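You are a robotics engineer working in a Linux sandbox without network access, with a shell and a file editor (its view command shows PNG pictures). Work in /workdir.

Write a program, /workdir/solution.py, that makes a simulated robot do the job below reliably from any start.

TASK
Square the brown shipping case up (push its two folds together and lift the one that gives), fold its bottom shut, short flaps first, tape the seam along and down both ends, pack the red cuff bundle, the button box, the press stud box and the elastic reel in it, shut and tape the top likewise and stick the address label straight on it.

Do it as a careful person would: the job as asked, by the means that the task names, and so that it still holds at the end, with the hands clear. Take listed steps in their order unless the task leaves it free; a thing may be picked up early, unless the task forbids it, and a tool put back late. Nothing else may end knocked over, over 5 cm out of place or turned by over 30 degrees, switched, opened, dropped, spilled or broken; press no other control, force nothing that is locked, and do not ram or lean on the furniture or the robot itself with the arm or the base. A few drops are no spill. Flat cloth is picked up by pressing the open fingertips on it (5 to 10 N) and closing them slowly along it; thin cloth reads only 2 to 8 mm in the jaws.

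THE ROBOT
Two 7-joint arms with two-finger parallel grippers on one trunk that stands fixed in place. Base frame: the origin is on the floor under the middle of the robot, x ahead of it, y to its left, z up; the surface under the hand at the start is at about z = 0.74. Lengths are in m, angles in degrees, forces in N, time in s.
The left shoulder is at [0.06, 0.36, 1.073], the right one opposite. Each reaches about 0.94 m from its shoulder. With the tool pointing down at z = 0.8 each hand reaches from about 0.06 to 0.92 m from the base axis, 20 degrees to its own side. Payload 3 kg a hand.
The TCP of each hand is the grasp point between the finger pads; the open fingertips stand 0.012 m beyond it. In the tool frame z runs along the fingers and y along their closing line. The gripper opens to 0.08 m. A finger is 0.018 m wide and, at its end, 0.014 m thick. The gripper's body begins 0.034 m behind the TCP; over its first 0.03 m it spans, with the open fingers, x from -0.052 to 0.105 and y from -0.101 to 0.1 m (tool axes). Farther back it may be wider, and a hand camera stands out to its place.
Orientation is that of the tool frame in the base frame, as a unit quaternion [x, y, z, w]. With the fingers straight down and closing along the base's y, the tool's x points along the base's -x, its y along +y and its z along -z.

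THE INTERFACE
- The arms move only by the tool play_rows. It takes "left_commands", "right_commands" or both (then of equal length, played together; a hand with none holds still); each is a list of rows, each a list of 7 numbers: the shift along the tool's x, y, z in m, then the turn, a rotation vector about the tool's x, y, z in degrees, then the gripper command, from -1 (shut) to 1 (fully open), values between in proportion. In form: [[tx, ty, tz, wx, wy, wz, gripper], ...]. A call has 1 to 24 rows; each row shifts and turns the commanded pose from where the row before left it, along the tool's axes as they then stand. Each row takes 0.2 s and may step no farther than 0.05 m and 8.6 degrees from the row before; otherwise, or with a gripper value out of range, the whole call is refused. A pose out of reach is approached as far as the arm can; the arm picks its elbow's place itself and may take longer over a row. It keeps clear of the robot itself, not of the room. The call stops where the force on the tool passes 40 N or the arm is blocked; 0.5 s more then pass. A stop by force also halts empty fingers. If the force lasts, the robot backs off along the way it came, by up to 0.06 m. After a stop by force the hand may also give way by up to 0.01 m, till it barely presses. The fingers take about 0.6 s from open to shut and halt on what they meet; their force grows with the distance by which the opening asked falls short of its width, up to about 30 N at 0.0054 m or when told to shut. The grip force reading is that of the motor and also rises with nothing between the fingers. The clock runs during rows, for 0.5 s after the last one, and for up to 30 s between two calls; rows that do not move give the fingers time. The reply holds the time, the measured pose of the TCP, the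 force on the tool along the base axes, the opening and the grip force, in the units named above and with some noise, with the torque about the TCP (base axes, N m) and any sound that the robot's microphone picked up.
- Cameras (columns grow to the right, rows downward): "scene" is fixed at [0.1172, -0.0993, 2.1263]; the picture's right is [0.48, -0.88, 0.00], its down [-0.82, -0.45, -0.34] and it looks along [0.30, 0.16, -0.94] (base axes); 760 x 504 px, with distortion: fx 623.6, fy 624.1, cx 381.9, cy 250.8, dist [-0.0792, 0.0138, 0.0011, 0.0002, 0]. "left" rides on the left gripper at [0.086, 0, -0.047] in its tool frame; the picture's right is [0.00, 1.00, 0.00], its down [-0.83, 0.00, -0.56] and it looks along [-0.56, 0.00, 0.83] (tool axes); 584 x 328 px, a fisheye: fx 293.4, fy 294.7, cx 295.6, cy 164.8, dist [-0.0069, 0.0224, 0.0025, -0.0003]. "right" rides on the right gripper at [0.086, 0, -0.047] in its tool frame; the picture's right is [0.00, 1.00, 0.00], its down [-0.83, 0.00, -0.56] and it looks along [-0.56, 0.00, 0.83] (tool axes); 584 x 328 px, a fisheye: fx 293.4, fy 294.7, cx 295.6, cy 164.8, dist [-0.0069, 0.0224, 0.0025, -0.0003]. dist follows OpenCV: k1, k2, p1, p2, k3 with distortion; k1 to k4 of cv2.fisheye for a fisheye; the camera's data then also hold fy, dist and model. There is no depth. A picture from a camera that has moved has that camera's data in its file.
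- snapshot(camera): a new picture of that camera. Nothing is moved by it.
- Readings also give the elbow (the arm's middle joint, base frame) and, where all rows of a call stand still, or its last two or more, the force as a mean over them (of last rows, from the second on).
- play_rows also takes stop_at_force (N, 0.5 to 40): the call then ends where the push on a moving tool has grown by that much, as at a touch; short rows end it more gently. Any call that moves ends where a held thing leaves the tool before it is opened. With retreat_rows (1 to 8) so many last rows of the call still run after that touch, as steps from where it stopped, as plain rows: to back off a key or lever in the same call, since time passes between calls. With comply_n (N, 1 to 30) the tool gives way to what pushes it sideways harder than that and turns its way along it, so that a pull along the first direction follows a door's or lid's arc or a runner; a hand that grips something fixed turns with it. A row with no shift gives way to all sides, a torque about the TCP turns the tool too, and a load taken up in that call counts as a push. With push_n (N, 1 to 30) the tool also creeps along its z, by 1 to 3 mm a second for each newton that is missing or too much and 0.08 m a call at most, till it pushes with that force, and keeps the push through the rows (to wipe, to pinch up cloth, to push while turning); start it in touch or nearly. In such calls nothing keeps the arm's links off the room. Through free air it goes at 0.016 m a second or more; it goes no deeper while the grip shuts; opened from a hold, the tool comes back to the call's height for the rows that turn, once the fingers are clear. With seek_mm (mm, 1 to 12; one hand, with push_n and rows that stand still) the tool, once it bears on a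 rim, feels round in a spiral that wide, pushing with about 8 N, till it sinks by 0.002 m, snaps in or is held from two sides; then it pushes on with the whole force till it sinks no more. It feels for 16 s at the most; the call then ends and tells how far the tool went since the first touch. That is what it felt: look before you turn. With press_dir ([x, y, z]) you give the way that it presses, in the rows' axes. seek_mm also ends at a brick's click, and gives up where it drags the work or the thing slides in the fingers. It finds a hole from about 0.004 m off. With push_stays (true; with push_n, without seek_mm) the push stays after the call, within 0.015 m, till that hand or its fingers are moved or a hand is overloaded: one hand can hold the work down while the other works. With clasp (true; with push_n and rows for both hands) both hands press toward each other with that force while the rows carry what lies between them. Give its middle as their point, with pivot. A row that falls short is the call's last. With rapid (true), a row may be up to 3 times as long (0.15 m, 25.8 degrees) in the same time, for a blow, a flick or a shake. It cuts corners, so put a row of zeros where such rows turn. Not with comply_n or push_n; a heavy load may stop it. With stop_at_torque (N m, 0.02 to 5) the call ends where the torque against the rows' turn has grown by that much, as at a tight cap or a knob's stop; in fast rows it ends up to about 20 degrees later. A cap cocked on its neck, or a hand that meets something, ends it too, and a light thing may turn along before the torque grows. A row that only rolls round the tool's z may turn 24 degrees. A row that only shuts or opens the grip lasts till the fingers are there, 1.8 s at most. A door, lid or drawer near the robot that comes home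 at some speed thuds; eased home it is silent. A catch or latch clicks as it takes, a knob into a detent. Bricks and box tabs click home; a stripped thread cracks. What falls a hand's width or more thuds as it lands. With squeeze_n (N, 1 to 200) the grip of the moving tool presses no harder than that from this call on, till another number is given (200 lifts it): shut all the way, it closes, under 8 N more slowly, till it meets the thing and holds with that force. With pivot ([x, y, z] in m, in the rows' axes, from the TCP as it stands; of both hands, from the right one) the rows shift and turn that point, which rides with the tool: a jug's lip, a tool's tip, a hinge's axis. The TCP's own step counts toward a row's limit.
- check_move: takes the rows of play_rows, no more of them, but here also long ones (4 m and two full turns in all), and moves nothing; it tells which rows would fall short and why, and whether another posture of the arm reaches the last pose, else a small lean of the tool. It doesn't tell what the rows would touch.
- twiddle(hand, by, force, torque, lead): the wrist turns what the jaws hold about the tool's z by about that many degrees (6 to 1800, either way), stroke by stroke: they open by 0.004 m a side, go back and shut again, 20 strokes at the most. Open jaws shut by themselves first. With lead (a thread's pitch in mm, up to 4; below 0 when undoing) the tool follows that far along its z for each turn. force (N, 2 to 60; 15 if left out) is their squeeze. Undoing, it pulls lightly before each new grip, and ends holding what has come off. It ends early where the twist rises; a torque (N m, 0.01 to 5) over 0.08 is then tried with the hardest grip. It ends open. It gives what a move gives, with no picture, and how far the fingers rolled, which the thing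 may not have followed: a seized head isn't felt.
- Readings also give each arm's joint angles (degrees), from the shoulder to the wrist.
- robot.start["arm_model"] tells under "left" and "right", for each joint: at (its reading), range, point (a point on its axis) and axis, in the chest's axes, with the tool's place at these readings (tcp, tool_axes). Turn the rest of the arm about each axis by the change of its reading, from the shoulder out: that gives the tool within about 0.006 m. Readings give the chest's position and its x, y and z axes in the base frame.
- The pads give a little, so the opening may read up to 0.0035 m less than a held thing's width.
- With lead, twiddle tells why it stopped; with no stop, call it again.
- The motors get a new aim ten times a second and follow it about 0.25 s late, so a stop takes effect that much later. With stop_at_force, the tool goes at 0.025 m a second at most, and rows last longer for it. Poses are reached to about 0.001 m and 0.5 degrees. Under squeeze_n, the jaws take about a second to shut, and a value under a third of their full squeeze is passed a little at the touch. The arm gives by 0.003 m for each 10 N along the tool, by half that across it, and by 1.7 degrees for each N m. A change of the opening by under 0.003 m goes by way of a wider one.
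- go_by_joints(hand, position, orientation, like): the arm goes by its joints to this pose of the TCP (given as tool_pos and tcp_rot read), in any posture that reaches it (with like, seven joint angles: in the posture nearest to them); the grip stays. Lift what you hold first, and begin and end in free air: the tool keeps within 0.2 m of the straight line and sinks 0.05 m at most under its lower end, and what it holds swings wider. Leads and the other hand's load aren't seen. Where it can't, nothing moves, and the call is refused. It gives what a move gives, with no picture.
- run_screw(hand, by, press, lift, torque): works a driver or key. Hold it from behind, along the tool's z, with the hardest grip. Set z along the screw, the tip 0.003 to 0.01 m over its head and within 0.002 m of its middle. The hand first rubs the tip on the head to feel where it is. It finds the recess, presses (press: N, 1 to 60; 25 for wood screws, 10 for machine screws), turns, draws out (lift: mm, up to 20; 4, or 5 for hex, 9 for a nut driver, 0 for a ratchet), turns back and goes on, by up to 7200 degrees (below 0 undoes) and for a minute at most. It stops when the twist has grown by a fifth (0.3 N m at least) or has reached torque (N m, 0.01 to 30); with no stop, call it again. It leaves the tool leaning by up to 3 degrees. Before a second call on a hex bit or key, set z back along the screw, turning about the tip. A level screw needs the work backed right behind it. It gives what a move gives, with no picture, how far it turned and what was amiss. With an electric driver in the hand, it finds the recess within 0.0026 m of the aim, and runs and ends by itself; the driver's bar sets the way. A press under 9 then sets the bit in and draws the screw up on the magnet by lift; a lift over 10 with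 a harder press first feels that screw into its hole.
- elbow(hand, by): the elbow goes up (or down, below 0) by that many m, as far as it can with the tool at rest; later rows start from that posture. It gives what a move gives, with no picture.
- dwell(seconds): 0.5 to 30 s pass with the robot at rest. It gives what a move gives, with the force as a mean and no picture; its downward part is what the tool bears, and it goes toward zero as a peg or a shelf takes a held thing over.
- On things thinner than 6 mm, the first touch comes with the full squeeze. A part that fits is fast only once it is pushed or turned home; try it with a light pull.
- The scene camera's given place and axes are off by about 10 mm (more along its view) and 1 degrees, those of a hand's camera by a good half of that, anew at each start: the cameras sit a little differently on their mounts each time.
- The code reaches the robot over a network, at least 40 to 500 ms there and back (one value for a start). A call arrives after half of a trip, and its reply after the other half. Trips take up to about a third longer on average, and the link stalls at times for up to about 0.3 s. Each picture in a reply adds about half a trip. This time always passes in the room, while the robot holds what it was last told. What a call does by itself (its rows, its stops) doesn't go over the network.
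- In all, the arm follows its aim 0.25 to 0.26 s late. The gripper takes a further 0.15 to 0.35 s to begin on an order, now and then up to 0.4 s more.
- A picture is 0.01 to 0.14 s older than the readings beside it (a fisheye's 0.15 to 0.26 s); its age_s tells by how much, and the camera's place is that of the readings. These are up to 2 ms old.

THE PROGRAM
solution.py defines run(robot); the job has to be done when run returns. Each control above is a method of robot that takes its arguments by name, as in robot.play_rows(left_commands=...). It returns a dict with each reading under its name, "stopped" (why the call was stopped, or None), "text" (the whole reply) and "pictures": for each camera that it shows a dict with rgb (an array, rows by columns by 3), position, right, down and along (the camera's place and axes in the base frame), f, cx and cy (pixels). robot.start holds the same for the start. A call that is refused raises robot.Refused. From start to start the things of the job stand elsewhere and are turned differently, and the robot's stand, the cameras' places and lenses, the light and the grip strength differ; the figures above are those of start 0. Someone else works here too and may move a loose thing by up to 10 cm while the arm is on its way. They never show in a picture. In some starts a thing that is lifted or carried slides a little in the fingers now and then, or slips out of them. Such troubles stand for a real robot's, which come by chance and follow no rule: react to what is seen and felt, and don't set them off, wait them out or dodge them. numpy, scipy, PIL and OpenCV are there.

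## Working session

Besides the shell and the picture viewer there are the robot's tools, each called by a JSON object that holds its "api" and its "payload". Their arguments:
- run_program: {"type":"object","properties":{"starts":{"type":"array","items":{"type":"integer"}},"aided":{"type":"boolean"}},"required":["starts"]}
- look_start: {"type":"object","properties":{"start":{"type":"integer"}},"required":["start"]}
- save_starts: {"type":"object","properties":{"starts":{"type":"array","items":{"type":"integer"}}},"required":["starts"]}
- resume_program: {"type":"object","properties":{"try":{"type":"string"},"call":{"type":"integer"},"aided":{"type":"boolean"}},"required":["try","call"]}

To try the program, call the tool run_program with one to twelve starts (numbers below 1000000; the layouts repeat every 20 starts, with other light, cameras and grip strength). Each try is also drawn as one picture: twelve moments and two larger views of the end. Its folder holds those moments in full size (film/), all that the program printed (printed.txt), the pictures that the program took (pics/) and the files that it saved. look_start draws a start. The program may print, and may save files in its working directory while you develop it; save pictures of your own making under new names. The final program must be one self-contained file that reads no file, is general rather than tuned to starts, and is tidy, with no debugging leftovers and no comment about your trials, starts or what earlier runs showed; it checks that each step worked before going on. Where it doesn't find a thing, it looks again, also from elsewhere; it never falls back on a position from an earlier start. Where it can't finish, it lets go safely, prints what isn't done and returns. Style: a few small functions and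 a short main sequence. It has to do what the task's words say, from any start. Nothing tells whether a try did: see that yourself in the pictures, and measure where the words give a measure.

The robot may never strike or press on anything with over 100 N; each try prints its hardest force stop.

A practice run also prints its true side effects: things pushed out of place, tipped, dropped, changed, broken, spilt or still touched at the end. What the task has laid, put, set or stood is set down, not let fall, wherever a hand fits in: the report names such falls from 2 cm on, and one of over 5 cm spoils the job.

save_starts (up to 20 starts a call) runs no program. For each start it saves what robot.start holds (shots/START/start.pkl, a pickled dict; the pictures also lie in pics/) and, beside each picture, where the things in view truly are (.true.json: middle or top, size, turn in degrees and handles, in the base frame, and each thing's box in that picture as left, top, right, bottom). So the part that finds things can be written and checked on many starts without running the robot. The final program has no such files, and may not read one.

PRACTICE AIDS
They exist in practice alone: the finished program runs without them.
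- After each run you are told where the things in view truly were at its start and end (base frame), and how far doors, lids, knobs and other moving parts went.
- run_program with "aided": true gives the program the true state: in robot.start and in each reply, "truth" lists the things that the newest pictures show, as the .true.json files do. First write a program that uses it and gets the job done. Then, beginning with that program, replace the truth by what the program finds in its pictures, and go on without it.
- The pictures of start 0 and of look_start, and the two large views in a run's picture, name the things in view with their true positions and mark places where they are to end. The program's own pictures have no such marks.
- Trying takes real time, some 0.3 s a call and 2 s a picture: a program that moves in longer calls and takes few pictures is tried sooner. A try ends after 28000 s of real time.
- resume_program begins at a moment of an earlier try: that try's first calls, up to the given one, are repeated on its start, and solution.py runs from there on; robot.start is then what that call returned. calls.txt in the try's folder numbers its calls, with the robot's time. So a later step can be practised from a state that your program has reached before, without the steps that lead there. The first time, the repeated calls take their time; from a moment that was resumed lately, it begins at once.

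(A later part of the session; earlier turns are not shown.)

```bash
cd /workdir; for s in 42 47 58 53 45; do echo "=== $s"; cat runs/048_start$s/log.txt | cut -c1-190 ; done
```

```text
=== 42
#0 find the things (call 0, t 0)
#1 open the case (call 15, t 17)
  best of 168: [  0.436   0.088 -54.25 ] -11 cpu 0
  refit shipping case tint 0.99 [ 0.0045 -0.0036 -0.    ]
  refit shipping case tint 0.98 [0.0009 0.0046 0.5   ]
  best of 672: [   0.54      0.0442 -105.    ] 8 cpu 1
  refit shipping case tint 0.95 [-0.0043  0.0016 -0.5   ]
#2 stand the case up (call 48, t 96)
  best of 250: [   0.51      0.0046 -105.    ] 7 cpu 0
#3 square the case (call 58, t 121)
    edges [98.  2.  0. -8. -1.] 0.49
  case [   0.5063   -0.0067 -101.875 ] skew 98 flaps 1 -4 moved 15 err [-0.1386  1.794 ] 0.1 |  babof=-8.1 lw=98.2
#4 move the case (call 75, t 163)
  best of 692: [ 0.59    0.0046 45.    ] 10 cpu 3
  best of 16: ('right', 180, 180, 180) 15 cpu 0
#5 spread the long flaps (call 83, t 184)
    edges [88.  1. -2.  0. -7.] 0.46
  case [ 0.5829 -0.0047 44.5   ] skew 88 flaps -1 -3 moved 12 err [ 3.0275 -2.5369] -0.5 |  babof=-8.1 baw=92.6
#6 fold the short flaps (call 94, t 206)
    edges [ 88.   1.   1. -58. -56.] 0.49
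  case [ 0.5755 -0.002  43.875 ] skew 88 flaps 1 -57 moved 8 err [1.4139 0.0278] -1.1 |  babof=-56.2 fbof=-57.7 lw=87.3
#7 fold the long flaps (call 106, t 262)
    edges [ 88.  83.  82. -57. -53.] 0.59
  case [ 0.5764 -0.003  44.625 ] skew 88 flaps 83 -55 moved 1 err [ 0.6765 -2.0727] -0.4 |  babof=-56.1 fbof=-57.6 lbof=82.7 rbof=82.9 baw=91.5
TROUBLE the flaps jam call 115 ['fold:1147', 'check:21']
end 115 283.1 grip 0.1 0.1
=== 47
#0 find the things (call 0, t 0)
#1 open the case (call 15, t 16)
  best of 189: [  0.4634  -0.1585 -78.    ] -2 cpu 0
  refit shipping case tint 0.99 [ 0.0036 -0.0022  0.25  ]
  refit shipping case tint 0.99 [-0.0007  0.0022  0.625 ]
  best of 609: [   0.564    -0.1414 -105.    ] -3 cpu 0
  refit shipping case tint 0.98 [-0.0013  0.0039 -1.    ]
#2 stand the case up (call 47, t 93)
  best of 250: [   0.594   -0.205 -105.   ] -5 cpu 0
#3 square the case (call 58, t 121)
    edges [99. -1.  0. -7. -0.] 0.55
  case [   0.5907   -0.2115 -103.5   ] skew 99 flaps -0 -4 moved 10 err [-2.0125 -0.2553] -0.5 |  babof=-7.6 rw=98.3
#4 move the case (call 75, t 162)
  best of 692: [  0.594  -0.165 -45.   ] 6 cpu 2
  best of 16: ('right', 180, 180, 0) 14 cpu 0
#5 spread the long flaps (call 83, t 184)
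    edges [85.  0. -2. -5. -2.] 0.48
  case [  0.6109  -0.1784 -44.375 ] skew 85 flaps -1 -3 moved 22 err [2.0113 2.0553] 0.6 |  babof=-7.6 lw=85.8
#6 fold the short flaps (call 94, t 207)
  REFUSED 97 go_by_joints it found no way there; nothing moved left [ 0.54 -0.11  1.15] [40. 20.  6. 79. -2. 81.  1.] [28.2, 23.5, 4.8, 81.0, 15.9, 79.6, -105.2]
  REFUSED 98 go_by_joints it found no way there; nothing moved left [ 0.54 -0.11  1.15] [40. 20.  6. 79. -2. 81.  1.] [28.2, 23.5, 4.8, 81.0, 15.9, 79.6, -105.2]
  REFUSED 100 go_by_joints it found no way there; nothing moved left [ 0.54 -0.11  1.15] [40. 20.  6. 79. -2. 81.  1.] [-2.8, -20.6, -4.5, 130.1, -1.4, 70.2, -6.7]
    edges [ 87.  -0.   1. -58. -57.] 0.44
  case [  0.5959  -0.1863 -44.375 ] skew 87 flaps 1 -57 moved 17 err [-2.297   0.1135] -0.4 |  babof=-55.7 fbof=-57.9 lw=85.6
#7 fold the long flaps (call 110, t 266)
    edges [ 90.  83.  82. -56. -59.] 0.65
  case [  0.5958  -0.186  -44.125 ] skew 90 flaps 83 -57 moved 0 err [-0.8308  0.5873] -0.1 |  fbof=-57.8 babof=-55.6 lbof=83 rbof=83 baw=90.6
TROUBLE the flaps jam call 119 ['fold:1147', 'check:21']
end 119 286.3 grip 0.1 0.4
=== 58
#0 find the things (call 0, t 0)
#1 open the case (call 15, t 14)
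  best of 189: [  0.4685  -0.0916 -73.    ] 2 cpu 0
  refit shipping case tint 0.99 [ 0.0038 -0.0012  0.    ]
  refit shipping case tint 0.99 [0.0023 0.0062 0.375 ]
  best of 693: [   0.5551   -0.096  -105.    ] 4 cpu 1
  refit shipping case tint 0.96 [-0.0045 -0.001   0.    ]
#2 stand the case up (call 47, t 86)
  best of 250: [   0.554    -0.1973 -105.    ] 3 cpu 2
#3 square the case (call 58, t 114)
    edges [97. -0.  2. -9. -1.] 0.54
  case [  0.5558  -0.2117 -99.    ] skew 97 flaps 1 -5 moved 17 err [0.1147 0.3691] -0.0 |  babof=-8.9 lw=96.6
#4 move the case (call 75, t 153)
  best of 692: [  0.594   -0.1173 -45.    ] 9 cpu 3
  best of 16: ('right', 180, 180, 0) 14 cpu 0
#5 spread the long flaps (call 83, t 174)
    edges [86. -2. -0. -6.  0.] 0.50
  case [  0.602   -0.1285 -45.125 ] skew 86 flaps -1 -3 moved 14 err [0.3528 0.3543] -0.1 |  babof=-9 baw=93.6
#6 fold the short flaps (call 94, t 197)
    edges [ 88.  -1.   1. -55. -58.] 0.49
  case [  0.5939  -0.133  -45.375 ] skew 88 flaps 0 -56 moved 9 err [-0.4344 -1.1519] 0.6 |  babof=-54.8 fbof=-57.2 lw=87.2
#7 fold the long flaps (call 106, t 250)
    edges [ 90.  86.  80. -55. -56.] 0.65
  case [  0.5936  -0.1329 -45.375 ] skew 90 flaps 83 -55 moved 0 err [ 0.3201 -1.6331] 0.6 |  fbof=-57.1 babof=-54.7 lbof=81.8 rbof=85.1 baw=89.9
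TROUBLE the flaps jam call 115 ['fold:1147', 'check:21']
end 115 267.6 grip 0.0 0.1
=== 53
#0 find the things (call 0, t 0)
#1 open the case (call 15, t 14)
  best of 189: [  0.603   -0.0023 -72.75  ] -7 cpu 0
  best of 777: [   0.563    -0.0423 -105.    ] 10 cpu 1
  refit shipping case tint 0.98 [ 0.0003 -0.0014  0.25  ]
#2 stand the case up (call 35, t 70)
  best of 250: [   0.614    -0.1374 -105.    ] 10 cpu 0
#3 square the case (call 46, t 98)
    edges [95. -1.  1. -8. -1.] 0.52
  case [   0.6173   -0.1502 -100.375 ] skew 95 flaps 0 -4 moved 16 err [-1.8788  0.4531] -0.4 |  babof=-8.2 lw=95
#4 move the case (call 63, t 139)
  best of 692: [  0.614    0.0226 -60.    ] -10 cpu 7
  best of 16: ('right', 180, 180, 0) 15 cpu 0
#5 spread the long flaps (call 71, t 166)
  REFUSED 74 go_by_joints it found no way there; nothing moved left [0.68 0.08 1.15] [  17.   23.    9.   75.   -3.   82. -124.] [-2.4, -20.7, -4.7, 130.2, -1.9, 70.4, -6.2]
  REFUSED 75 go_by_joints it found no way there; nothing moved left [0.68 0.08 1.15] [  17.   23.    9.   75.   -3.   82. -124.] [-2.4, -20.7, -4.7, 130.2, -1.9, 70.4, -6.2]
  REFUSED 77 go_by_joints it found no way there; nothing moved left [0.68 0.08 1.15] [  17.   23.    9.   75.   -3.   82. -124.] [-2.4, -20.7, -4.7, 130.2, -1.9, 70.3, -6.2]
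    edges [86. -3.  1. -6. -1.] 0.50
  case [  0.6218   0.0143 -60.    ] skew 86 flaps -1 -4 moved 11 err [-1.7794  2.5429] 0.0 |  babof=-8.2 baw=93.7
#6 fold the short flaps (call 86, t 190)
    edges [ 88.  -1.   1. -57. -57.] 0.49
  case [  0.6141   0.0091 -60.75  ] skew 88 flaps 0 -57 moved 9 err [-2.0897 -0.4057] -0.8 |  babof=-55.7 fbof=-57.2 lw=86.7
#7 fold the long flaps (call 98, t 246)
  REFUSED 101 go_by_joints it found no way there; nothing moved right [ 0.52 -0.04  1.15] [-55.  -1.  89. 106.   1.  74.   5.] [8.9, 23.2, 12.3, 83.2, 20.3, 79.0, -103.7]
  REFUSED 102 go_by_joints it found no way there; nothing moved right [ 0.52 -0.04  1.15] [-55.  -1.  89. 106.   1.  74.   5.] [8.9, 23.2, 12.3, 83.2, 20.3, 79.0, -103.7]
  REFUSED 104 go_by_joints it found no way there; nothing moved right [ 0.52 -0.04  1.15] [-55.  -1.  89. 106.   1.  74.   5.] [-3.0, -20.6, -4.3, 130.1, -1.6, 70.5, -6.4]
  case [  0.6141   0.0091 -60.75  ] skew 88 flaps 83 -57 moved 0 err [-0.7809 -1.1386] 0.2 |  lbof=85.1 rbof=82.1 babof=-55.6 fbof=-57.1 lw=89.1
TROUBLE a pose was out of reach call 105 ['fold:1143', 'spy_find:1426', 'find_case:886', 'swing:535', 'go:476', 'move:472']
end 105 256.0 grip 0.0 0.0
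=== 45
#0 find the things (call 0, t 0)
#1 open the case (call 15, t 16)
  best of 210: [  0.4587  -0.0631 -94.375 ] -5 cpu 0
  best of 819: [  0.5387  -0.0431 -94.375 ] 6 cpu 1
  refit shipping case tint 0.96 [ 0.0003 -0.001  -0.25  ]
#2 stand the case up (call 35, t 72)
  best of 250: [  0.586   -0.0959 -90.    ] 2 cpu 0
#3 square the case (call 46, t 100)
TROUBLE stopped in row 9 (left hand): the force on the tool passed its limit at 40 N (the readings are from after the stop); the commanded pose is now the measured one call 48 ['square_case:
end 48 106.2 grip 0.0 21.4
```

```bash
cd /workdir && wc -l src/*.py && cat mk
```

```text
   88 src/a_geo.py
  277 src/b_see.py
  197 src/c_arms.py
  198 src/d_ways.py
   62 src/e_plan.py
  162 src/f_bench.py
  381 src/g_job.py
  113 src/z_dev.py
 1478 total
#!/usr/bin/env python3
"""./mk [final] | ./mk [last=N] [from=RUN:step] [add=file]"""
import sys,glob,pickle,base64,ast
o=dict(a.split('=',1) if '=' in a else (a,1) for a in sys.argv[1:])
s=''.join(open(f).read() for f in sorted(glob.glob('/workdir/src/*.py')) if 'final' not in o or 'z_dev' not in f)
if 'last' in o: s+=f"LAST = {o['last']}\n"
if 'from' in o:
    r,k=o['from'].split(':'); f=open(f'/workdir/runs/{r}/states.pkl','rb')
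    while True:
        S=pickle.load(f)
        if S['k']==int(k): break
    s+=f"RESUME = {base64.b64encode(pickle.dumps(S))!r}\n"; print('resume',r,'call',S['n'])
if 'peek' in o: s+=f"PEEK = {o['peek'].split(',')}\n"
if 'add' in o: s+=open(o['add']).read()
ast.parse(s); open('/workdir/solution.py','w').write(s); print(len(s.split('\n')),'lines')
```

```bash
cd /workdir && cat src/a_geo.py src/b_see.py
```

```text
"""Squares up, tapes, packs and labels the shipping case with two arms."""
import itertools

import cv2
import numpy as np
from scipy.optimize import least_squares
from scipy.spatial import ConvexHull
from scipy.spatial.transform import Rotation

HANDS = ('left', 'right')
X, Y, UP = np.eye(3)
TABLE = .74


class Trouble(Exception):
    """A step did not work."""


def check(good, what):
    if not good:
        raise Trouble(what)


# ---------------------------------------------------------------- geometry (a pose is a 4 x 4 matrix)

def vec(*v):
    return np.array(v, float)


def sind(a):
    return np.sin(np.radians(a))


def cosd(a):
    return np.cos(np.radians(a))


def shift(*v):
    T = np.eye(4)
    T[:3, 3] = np.ravel(v)
    return T


def turn(axis, degrees):
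    T = np.eye(4)
    T[:3, :3] = Rotation.from_rotvec(axis * np.radians(degrees)).as_matrix()
    return T


def spot(x, y, yaw):
    """The frame of a thing that stands on the table."""
    return shift(x, y, TABLE) @ turn(UP, yaw)


def yaw_of(T):
    return np.degrees(np.arctan2(T[1, 0], T[0, 0]))


def planar(T):
    return vec(T[0, 3], T[1, 3], yaw_of(T))


def put(T, points):
    return np.asarray(points) @ T[:3, :3].T + T[:3, 3]


def inv(T):
    return np.linalg.inv(T)


def apart(a, b):
    """Distance and angle between two poses."""
    return np.linalg.norm(a[:3, 3] - b[:3, 3]), np.degrees(Rotation.from_matrix(a[:3, :3].T @ b[:3, :3]).magnitude())


def blend(a, b, n):
    """n even steps from pose a to pose b."""
    axis = Rotation.from_matrix(a[:3, :3].T @ b[:3, :3]).as_rotvec(degrees=True)
    return [shift((b[:3, 3] - a[:3, 3]) * k / n) @ a @ turn(axis, k / n) for k in range(1, n + 1)]


def count(a, b, step, swivel):
    distance, angle = apart(a, b)
    return max(1, int(np.ceil(max(distance / step, angle / swivel) - 1e-6)))


def lifted(T, height):
    return shift(0, 0, height) @ T


# ---------------------------------------------------------------- seeing

CAMERA = shift(.086, 0, -.047) @ turn(Y, -34) @ turn(UP, 90)


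class View:
    """A picture of a hand camera; its colours are log ratios to those of the table."""

    def __init__(self, picture, hand, gap):
        self.hand, self.gap, self.rgb = hand, gap, picture['rgb']
        self.pose = np.eye(4)
        self.pose[:3] = np.c_[picture['right'], picture['down'], picture['along'], picture['position']]
        self.focal, self.centre = vec(picture['f'], picture['fy']), vec(picture['cx'], picture['cy'])
        self.lens = [*picture['dist'][::-1], 1]
        logs = np.log(cv2.GaussianBlur(self.rgb.astype(np.float32), (0, 0), .7) + 3)
        self.colour = logs @ np.float32([[1, 0, 0], [-1, -1, 1], [0, 1, 0]])

    def correct(self, mount, table):
        self.pose, self.colour = self.pose @ mount, self.colour - table
        return self

    def pixels(self, rays):
        r = np.hypot(rays[..., :1], rays[..., 1:2]) + 1e-9
        t = np.minimum(np.arctan2(r, rays[..., 2:]), 1.4)
        return rays[..., :2] * t * np.polyval(self.lens, t * t) / r * self.focal + self.centre

    def sample(self, image, points, outside=0):
        """The image's values where a grid of points in the room is seen."""
        pixels = np.float32(self.pixels(put(inv(self.pose), points)))
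        return cv2.remap(image, pixels, None, cv2.INTER_LINEAR, borderValue=(outside,) * 3)

    def weight(self, tint):
        """How much each pixel has the tint, from -1 to 1; 0 where the hand's own fingers are."""
        fingers = [np.vstack([brick((-.011, .011), (-.002, .018), (.014,)), brick((-.011, .011), (-.002, .036), (-.034,))])
                   * (1, side, 1) + (0, side * self.gap / 2, 0) for side in (1, -1)]
        hidden = draw([self.pixels(put(inv(CAMERA), finger)) for finger in fingers], self.rgb.shape[:2])
        return np.float32(np.clip(tint(*np.moveaxis(self.colour, -1, 0)), -1, 1) * (hidden == 0))


def plane(height, cell, xs=(.15, 1.15), ys=(-.8, .8)):
    x, y = np.mgrid[xs[0]:xs[1]:cell, ys[0]:ys[1]:cell]
    return np.dstack([x, y, np.full_like(x, TABLE + height)])


def table_colour(views):
    found = np.vstack([v.sample(v.colour, plane(0, .01, (.55, .72), (-.6, .6)), 99).reshape(-1, 3) for v in views])
    found = found[found[:, 2] < 6]
    colour = np.median(found, 0)
    for _ in range(10):
        colour = found[np.hypot(*(found - colour)[:, :2].T) < .035].mean(0)
    return colour


def landmarks(view, table):
    """Rays to the picture's features, whether they lie on bare table, and their descriptors."""
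    grid = plane(0, .0012)
    grey = cv2.createCLAHE(3, (4, 4)).apply(cv2.cvtColor(view.rgb, cv2.COLOR_RGB2GRAY))
    seen = view.sample(cv2.erode(np.full_like(grey, 255), np.ones((9, 9)), borderValue=0), grid)
    keys, descriptors = cv2.SIFT_create(2000, contrastThreshold=.015).detectAndCompute(view.sample(grey, grid), seen)
    points = grid[0, 0] + .0012 * np.array([[k.pt[1] - .25, k.pt[0] - .25, 0] for k in keys])
    strange = cv2.dilate(np.hypot(*(cv2.blur(view.colour, (3, 3)) - table).T[:2]).T, np.ones((9, 9)))
    rays = put(inv(view.pose), points)
    return np.c_[rays / np.linalg.norm(rays, axis=1)[:, None], view.sample(strange, points[None])[0] < .07], descriptors


def calibrate(views, tables):
    """Each camera's true place on its mount: rays to one feature must meet, on bare table at its height."""
    marks = [landmarks(v, tables[v.hand]) for v in views]
    pairs = np.array([[i, j, *marks[i][0][m.queryIdx], *marks[j][0][m.trainIdx]]
                      for i in range(len(views)) for j in range(i)
                      for m, n in cv2.BFMatcher().knnMatch(marks[i][1], marks[j][1], k=2) if m.distance < .8 * n.distance])

    def mounts(x):
        return {hand: shift(m[:3]) @ turn(m[3:], 1) for hand, m in zip(HANDS, x.reshape(2, 6))}

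    def meet(x, pairs):
        mount = mounts(x)
        A, B = np.array([v.pose @ mount[v.hand] for v in views])[pairs[:, :2].T.astype(int)]
        a, b = np.einsum('nij,nj->ni', A[:, :3, :3], pairs[:, 2:5]), np.einsum('nij,nj->ni', B[:, :3, :3], pairs[:, 6:9])
        n, base = np.cross(a, b), B[:, :3, 3] - A[:, :3, 3]
        sine = np.linalg.norm(n, axis=1) + 1e-9
        return (base * n).sum(1) / sine, A[:, 2, 3] + a[:, 2] * (np.cross(base, b) * n).sum(1) / sine ** 2 - TABLE, sine

    x, spread = np.zeros(12), np.tile([.006] * 3 + [.6] * 3, 2)
    for gate in (.02, .006, .003):
        miss, height, sine = meet(x, pairs)
        good = (abs(miss) < gate) & (sine > .15) & (abs(height - .1) < .15)
        kept, bare = pairs[good], (pairs[:, 5] * pairs[:, 9] * (abs(height) < 2 * gate))[good]

        def errors(x):
            miss, height, sine = meet(x, kept)
            return np.r_[miss / gate * 4, height * sine * bare / gate * 3, x / spread]
        x = least_squares(errors, x, x_scale=spread, loss='soft_l1').x
    return mounts(x)


def brick(xs, ys, zs):
    return np.array([[x, y, z] for x in xs for y in ys for z in zs], float)


def drum(x, y, radius, zs):
    return np.array([[x + radius * cosd(a), y + radius * sind(a), z] for a in range(0, 360, 15) for z in zs])


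def card(r, b, _):
    t = 6.5 * r - 5.1 * b
    return np.where((t < -1.1) | (.62 * r + .78 * b > .2), -.1, 2.2 * t - 1.1)


def red(r, b, _):
    return np.minimum(5 * (r - .45), 6 * (b + .15))


def neutral(r, b, _):
    return 10 * (b - .13)


def white(r, b, light):
    return np.minimum(4 * (light + .1), 14 * (b - .14))


class Thing:
    """What a thing looks like: convex solids of one tint; it is sought at a height and at some yaws."""

    def __init__(self, name, tint, solids, height, yaws):
        self.name, self.tint, self.solids, self.height, self.yaws = name, tint, solids, height, yaws


ALL_ROUND = range(-90, 90, 5)
FLAT = Thing('shipping case', card, [brick((-.107, .259), (-.125, .125), (0, .009))], .008, range(-150, -20, 3))
GUN = Thing('tape gun', red, [drum(.036, .0095, .035, (.0535,)), brick((-.151, -.026), (-.026, -.0095), (.012, .046))], .05, range(-90, 90, 4))
LABEL = Thing('address label', white, [brick((-.057, .057), (-.038, .038), (.075,))], .075, range(-80, 80, 4))
TRAY = Thing('tray', neutral, [brick((-.1, .1), (-.135, .135), (0, .016))], .012, ALL_ROUND)
LEAFLET = Thing('leaflet', white, [brick((0, .05), (-.21, .21), (0,))], 0, range(-40, 40, 2))
CUFFS = Thing('red cuff bundle', red, [brick((-.056, .056), (-.025, .025), (.004, .04))], .035, ALL_ROUND)
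BUTTONS = Thing('button box', lambda r, b, _: 5 * (b - r - .75), [brick((-.0375, .0375), (-.024, .024), (.004, .04))], .035, ALL_ROUND)
STUDS = Thing('press stud box', lambda r, b, _: 6 * (-r - b - .02), [brick((-.033, .033), (-.022, .022), (.004, .044))], .04, ALL_ROUND)
REEL = Thing('elastic reel', white, [drum(0, 0, .0178, (.048,))], .048, [0])


def draw(outlines, shape):
    image = np.zeros(shape, np.uint8)
    for outline in outlines:
        cv2.fillConvexPoly(image, cv2.convexHull(np.int32(np.round(outline * 16))), 255, cv2.LINE_AA, 4)
    return image


def search(views, thing, allowed):
    """The best match for the thing's outline in a map of the table, and how clear that match is (up to 2)."""
    cell, grid = .004, plane(thing.height, .004)
    maps = np.array([v.sample(v.weight(thing.tint), grid, np.nan) for v in views])
    chart = np.float32(np.nansum(maps, 0) / np.maximum(np.isfinite(maps).sum(0), 1))
    if thing is not REEL:
        chart = cv2.morphologyEx(chart, cv2.MORPH_CLOSE, cv2.getStructuringElement(cv2.MORPH_ELLIPSE, (13, 13)))
    half, mask = int(max(np.hypot(*s.T[:2]).max() for s in thing.solids) / cell) + 6, allowed(grid)
    best = (-9, None)
    for yaw in thing.yaws:
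        inside = np.float32(draw([put(turn(UP, yaw), s)[:, 1::-1] / cell + half for s in thing.solids], (2 * half + 1,) * 2))
        ring = cv2.dilate(inside, cv2.getStructuringElement(cv2.MORPH_ELLIPSE, (7, 7))) - inside
        match = np.where(mask, cv2.filter2D(chart, -1, inside / inside.sum() - ring / ring.sum()), -9)
        if match.max() > best[0]:
            best = (match.max(), vec(*grid.reshape(-1, 3)[match.argmax(), :2], yaw))
    return best


def climb(score, x, steps, halvings):
    """Changes one number of x at a time, by ever smaller steps, for as long as the score grows."""
    best, steps = score(x), np.diag(steps)
    for _ in range(halvings):
        for _ in range(10):
            before = best
            for step in (*steps, *-steps):
                trial = score(x + step)
                if trial > best:
                    best, x = trial, x + step
            if best is before:
                break
        steps = steps / 2
    return x, best


def fit(views, tint, solids, x, steps, slack=.03):
    """Adjusts x until the silhouette of solids(x) covers the tint best; also gives the mean tint in it."""
    corners, windows = np.vstack(solids(x)), []
    middle = (corners.max(0) + corners.min(0)) / 2
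    for view in views:
        eye = view.pose[:3, 3]
        axes = Rotation.align_vectors([middle - eye], [UP])[0].as_matrix()
        seen = (corners - eye) @ axes
        span = min(2., ((abs(seen[:, :2]).max(1) + slack) / np.maximum(seen[:, 2], .02)).max())
        across, down = np.meshgrid(*[np.linspace(-span, span, 401)] * 2)
        weight = view.sample(view.weight(tint), eye + np.dstack([across, down, np.ones_like(down)]) @ axes.T)
        windows.append((eye, axes, 200 / span, weight))

    def cover(x):
        total, area, parts = 0, 0, solids(x)
        for eye, axes, scale, weight in windows:
            seen = [(s - eye) @ axes for s in parts]
            image = draw([s[:, :2] / np.maximum(s[:, 2:], .02) * scale + 200 for s in seen], weight.shape)
            total += cv2.sumElems(cv2.multiply(weight, image, dtype=cv2.CV_32F))[0]
            area += cv2.sumElems(cv2.multiply(abs(weight), image, dtype=cv2.CV_32F))[0]
        return total, total / max(area, 5000)

    x, (_, mean) = climb(cover, x, steps, 6)
    return x, mean


def edge_points(bricks):
    """Points along all edges of the bricks, and for each its edge's direction."""
    corners = np.array(bricks)
    first, last = np.array([(i, i + bit) for bit in (1, 2, 4) for i in range(8) if not i & bit]).T
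    along = (corners[:, last] - corners[:, first]).reshape(-1, 1, 3)
    points = corners[:, first].reshape(-1, 1, 3) + np.linspace(.04, .96, 16)[:, None] * along
    return points, np.broadcast_to(along, points.shape)


def in_sight(eye, points, bricks):
    seen = np.ones(points.shape[:-1], bool)
    for corners in bricks:
        sides = corners[[4, 2, 1]] - corners[0]
        margin = .0003 / np.linalg.norm(sides, axis=1)
        start, end = ((p - corners[0]) @ inv(sides) for p in (eye, points))
        crossings = (np.array([margin, 1 - margin])[:, None, None] - start) / (end - start + 1e-12)
        seen &= crossings.min(0).max(-1) > np.minimum(crossings.max(0).min(-1), 1)
    return seen


def fit_edges(views, bricks, x, steps):
    """Adjusts x until the visible edges of bricks(x) lie on the pictures' edges; also gives how well (0 to 1)."""
    guess, steps = x, np.array(steps)
    for blur in (4, 2, 1):
        (points, along), probes = edge_points(bricks(x)), []
        for view in views:
            seen = in_sight(view.pose[:3, 3], points, bricks(x)) & (view.sample(view.weight(lambda *_: 1), points) > .99)
            ends = [view.pixels(put(inv(view.pose), p[seen])) for p in (points, points + .02 * along)]
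            normals = (ends[1] - ends[0])[:, ::-1] * (1, -1)
            image = cv2.GaussianBlur(np.log(view.rgb + np.float32(10)), (0, 0), blur) * blur
            probes.append((view, seen, normals, np.gradient(image, axis=1), np.gradient(image, axis=0)))

        def match(x):
            points, total, length = edge_points(bricks(x))[0], 0, 1e-9
            for view, seen, normals, *slopes in probes:
                weight, at = np.hypot(*normals.T) + 1e-9, points[seen][None]
                across = sum(view.sample(slope, at)[0] * normal[:, None] for slope, normal in zip(slopes, normals.T))
                contrast = np.linalg.norm(across, axis=1) / weight
                total, length = total + weight @ (contrast / (contrast + .1)), length + weight.sum()
            return total / length - 2e-4 * (((x - guess) / steps) ** 2).sum()
        x, worth = climb(match, x, steps * blur / 4, 3)
    return x, worth


def refit(views, thing, frame):
    """The thing's frame near a guess, and the mean tint in its silhouette there."""
    x, tint = fit(views, thing.tint, lambda x: [put(spot(*x), s) for s in thing.solids], planar(frame), (.004, .004, 4))
    return spot(*x), tint


def locate(views, thing, allowed):
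    """The thing's frame on the table, or None where these views don't show it."""
    clear, x = search(views, thing, allowed)
    if thing is LEAFLET:
        return spot(*x) if clear > .35 else None
    return refit(views, thing, spot(*x))[0] if clear > .55 else None


def near(T, radius):
    return lambda grid: np.hypot(*(grid - T[:3, 3]).T[:2]).T < radius


def front_edge(views):
    """How far ahead the table begins."""
    grid = plane(0, .004, ys=(-.5, .5))
    bare = np.array([v.sample(v.weight(lambda r, b, light: np.minimum(.1 - np.hypot(r, b), light + .5)), grid, np.nan) for v in views])
    share = (bare > 0).sum((0, 2)) / np.maximum(np.isfinite(bare).sum((0, 2)), 1)
    return grid[np.argmax(np.convolve(np.minimum(share, .3), [1] * 8 + [-1] * 8, 'same')[:130]), 0, 0]
```

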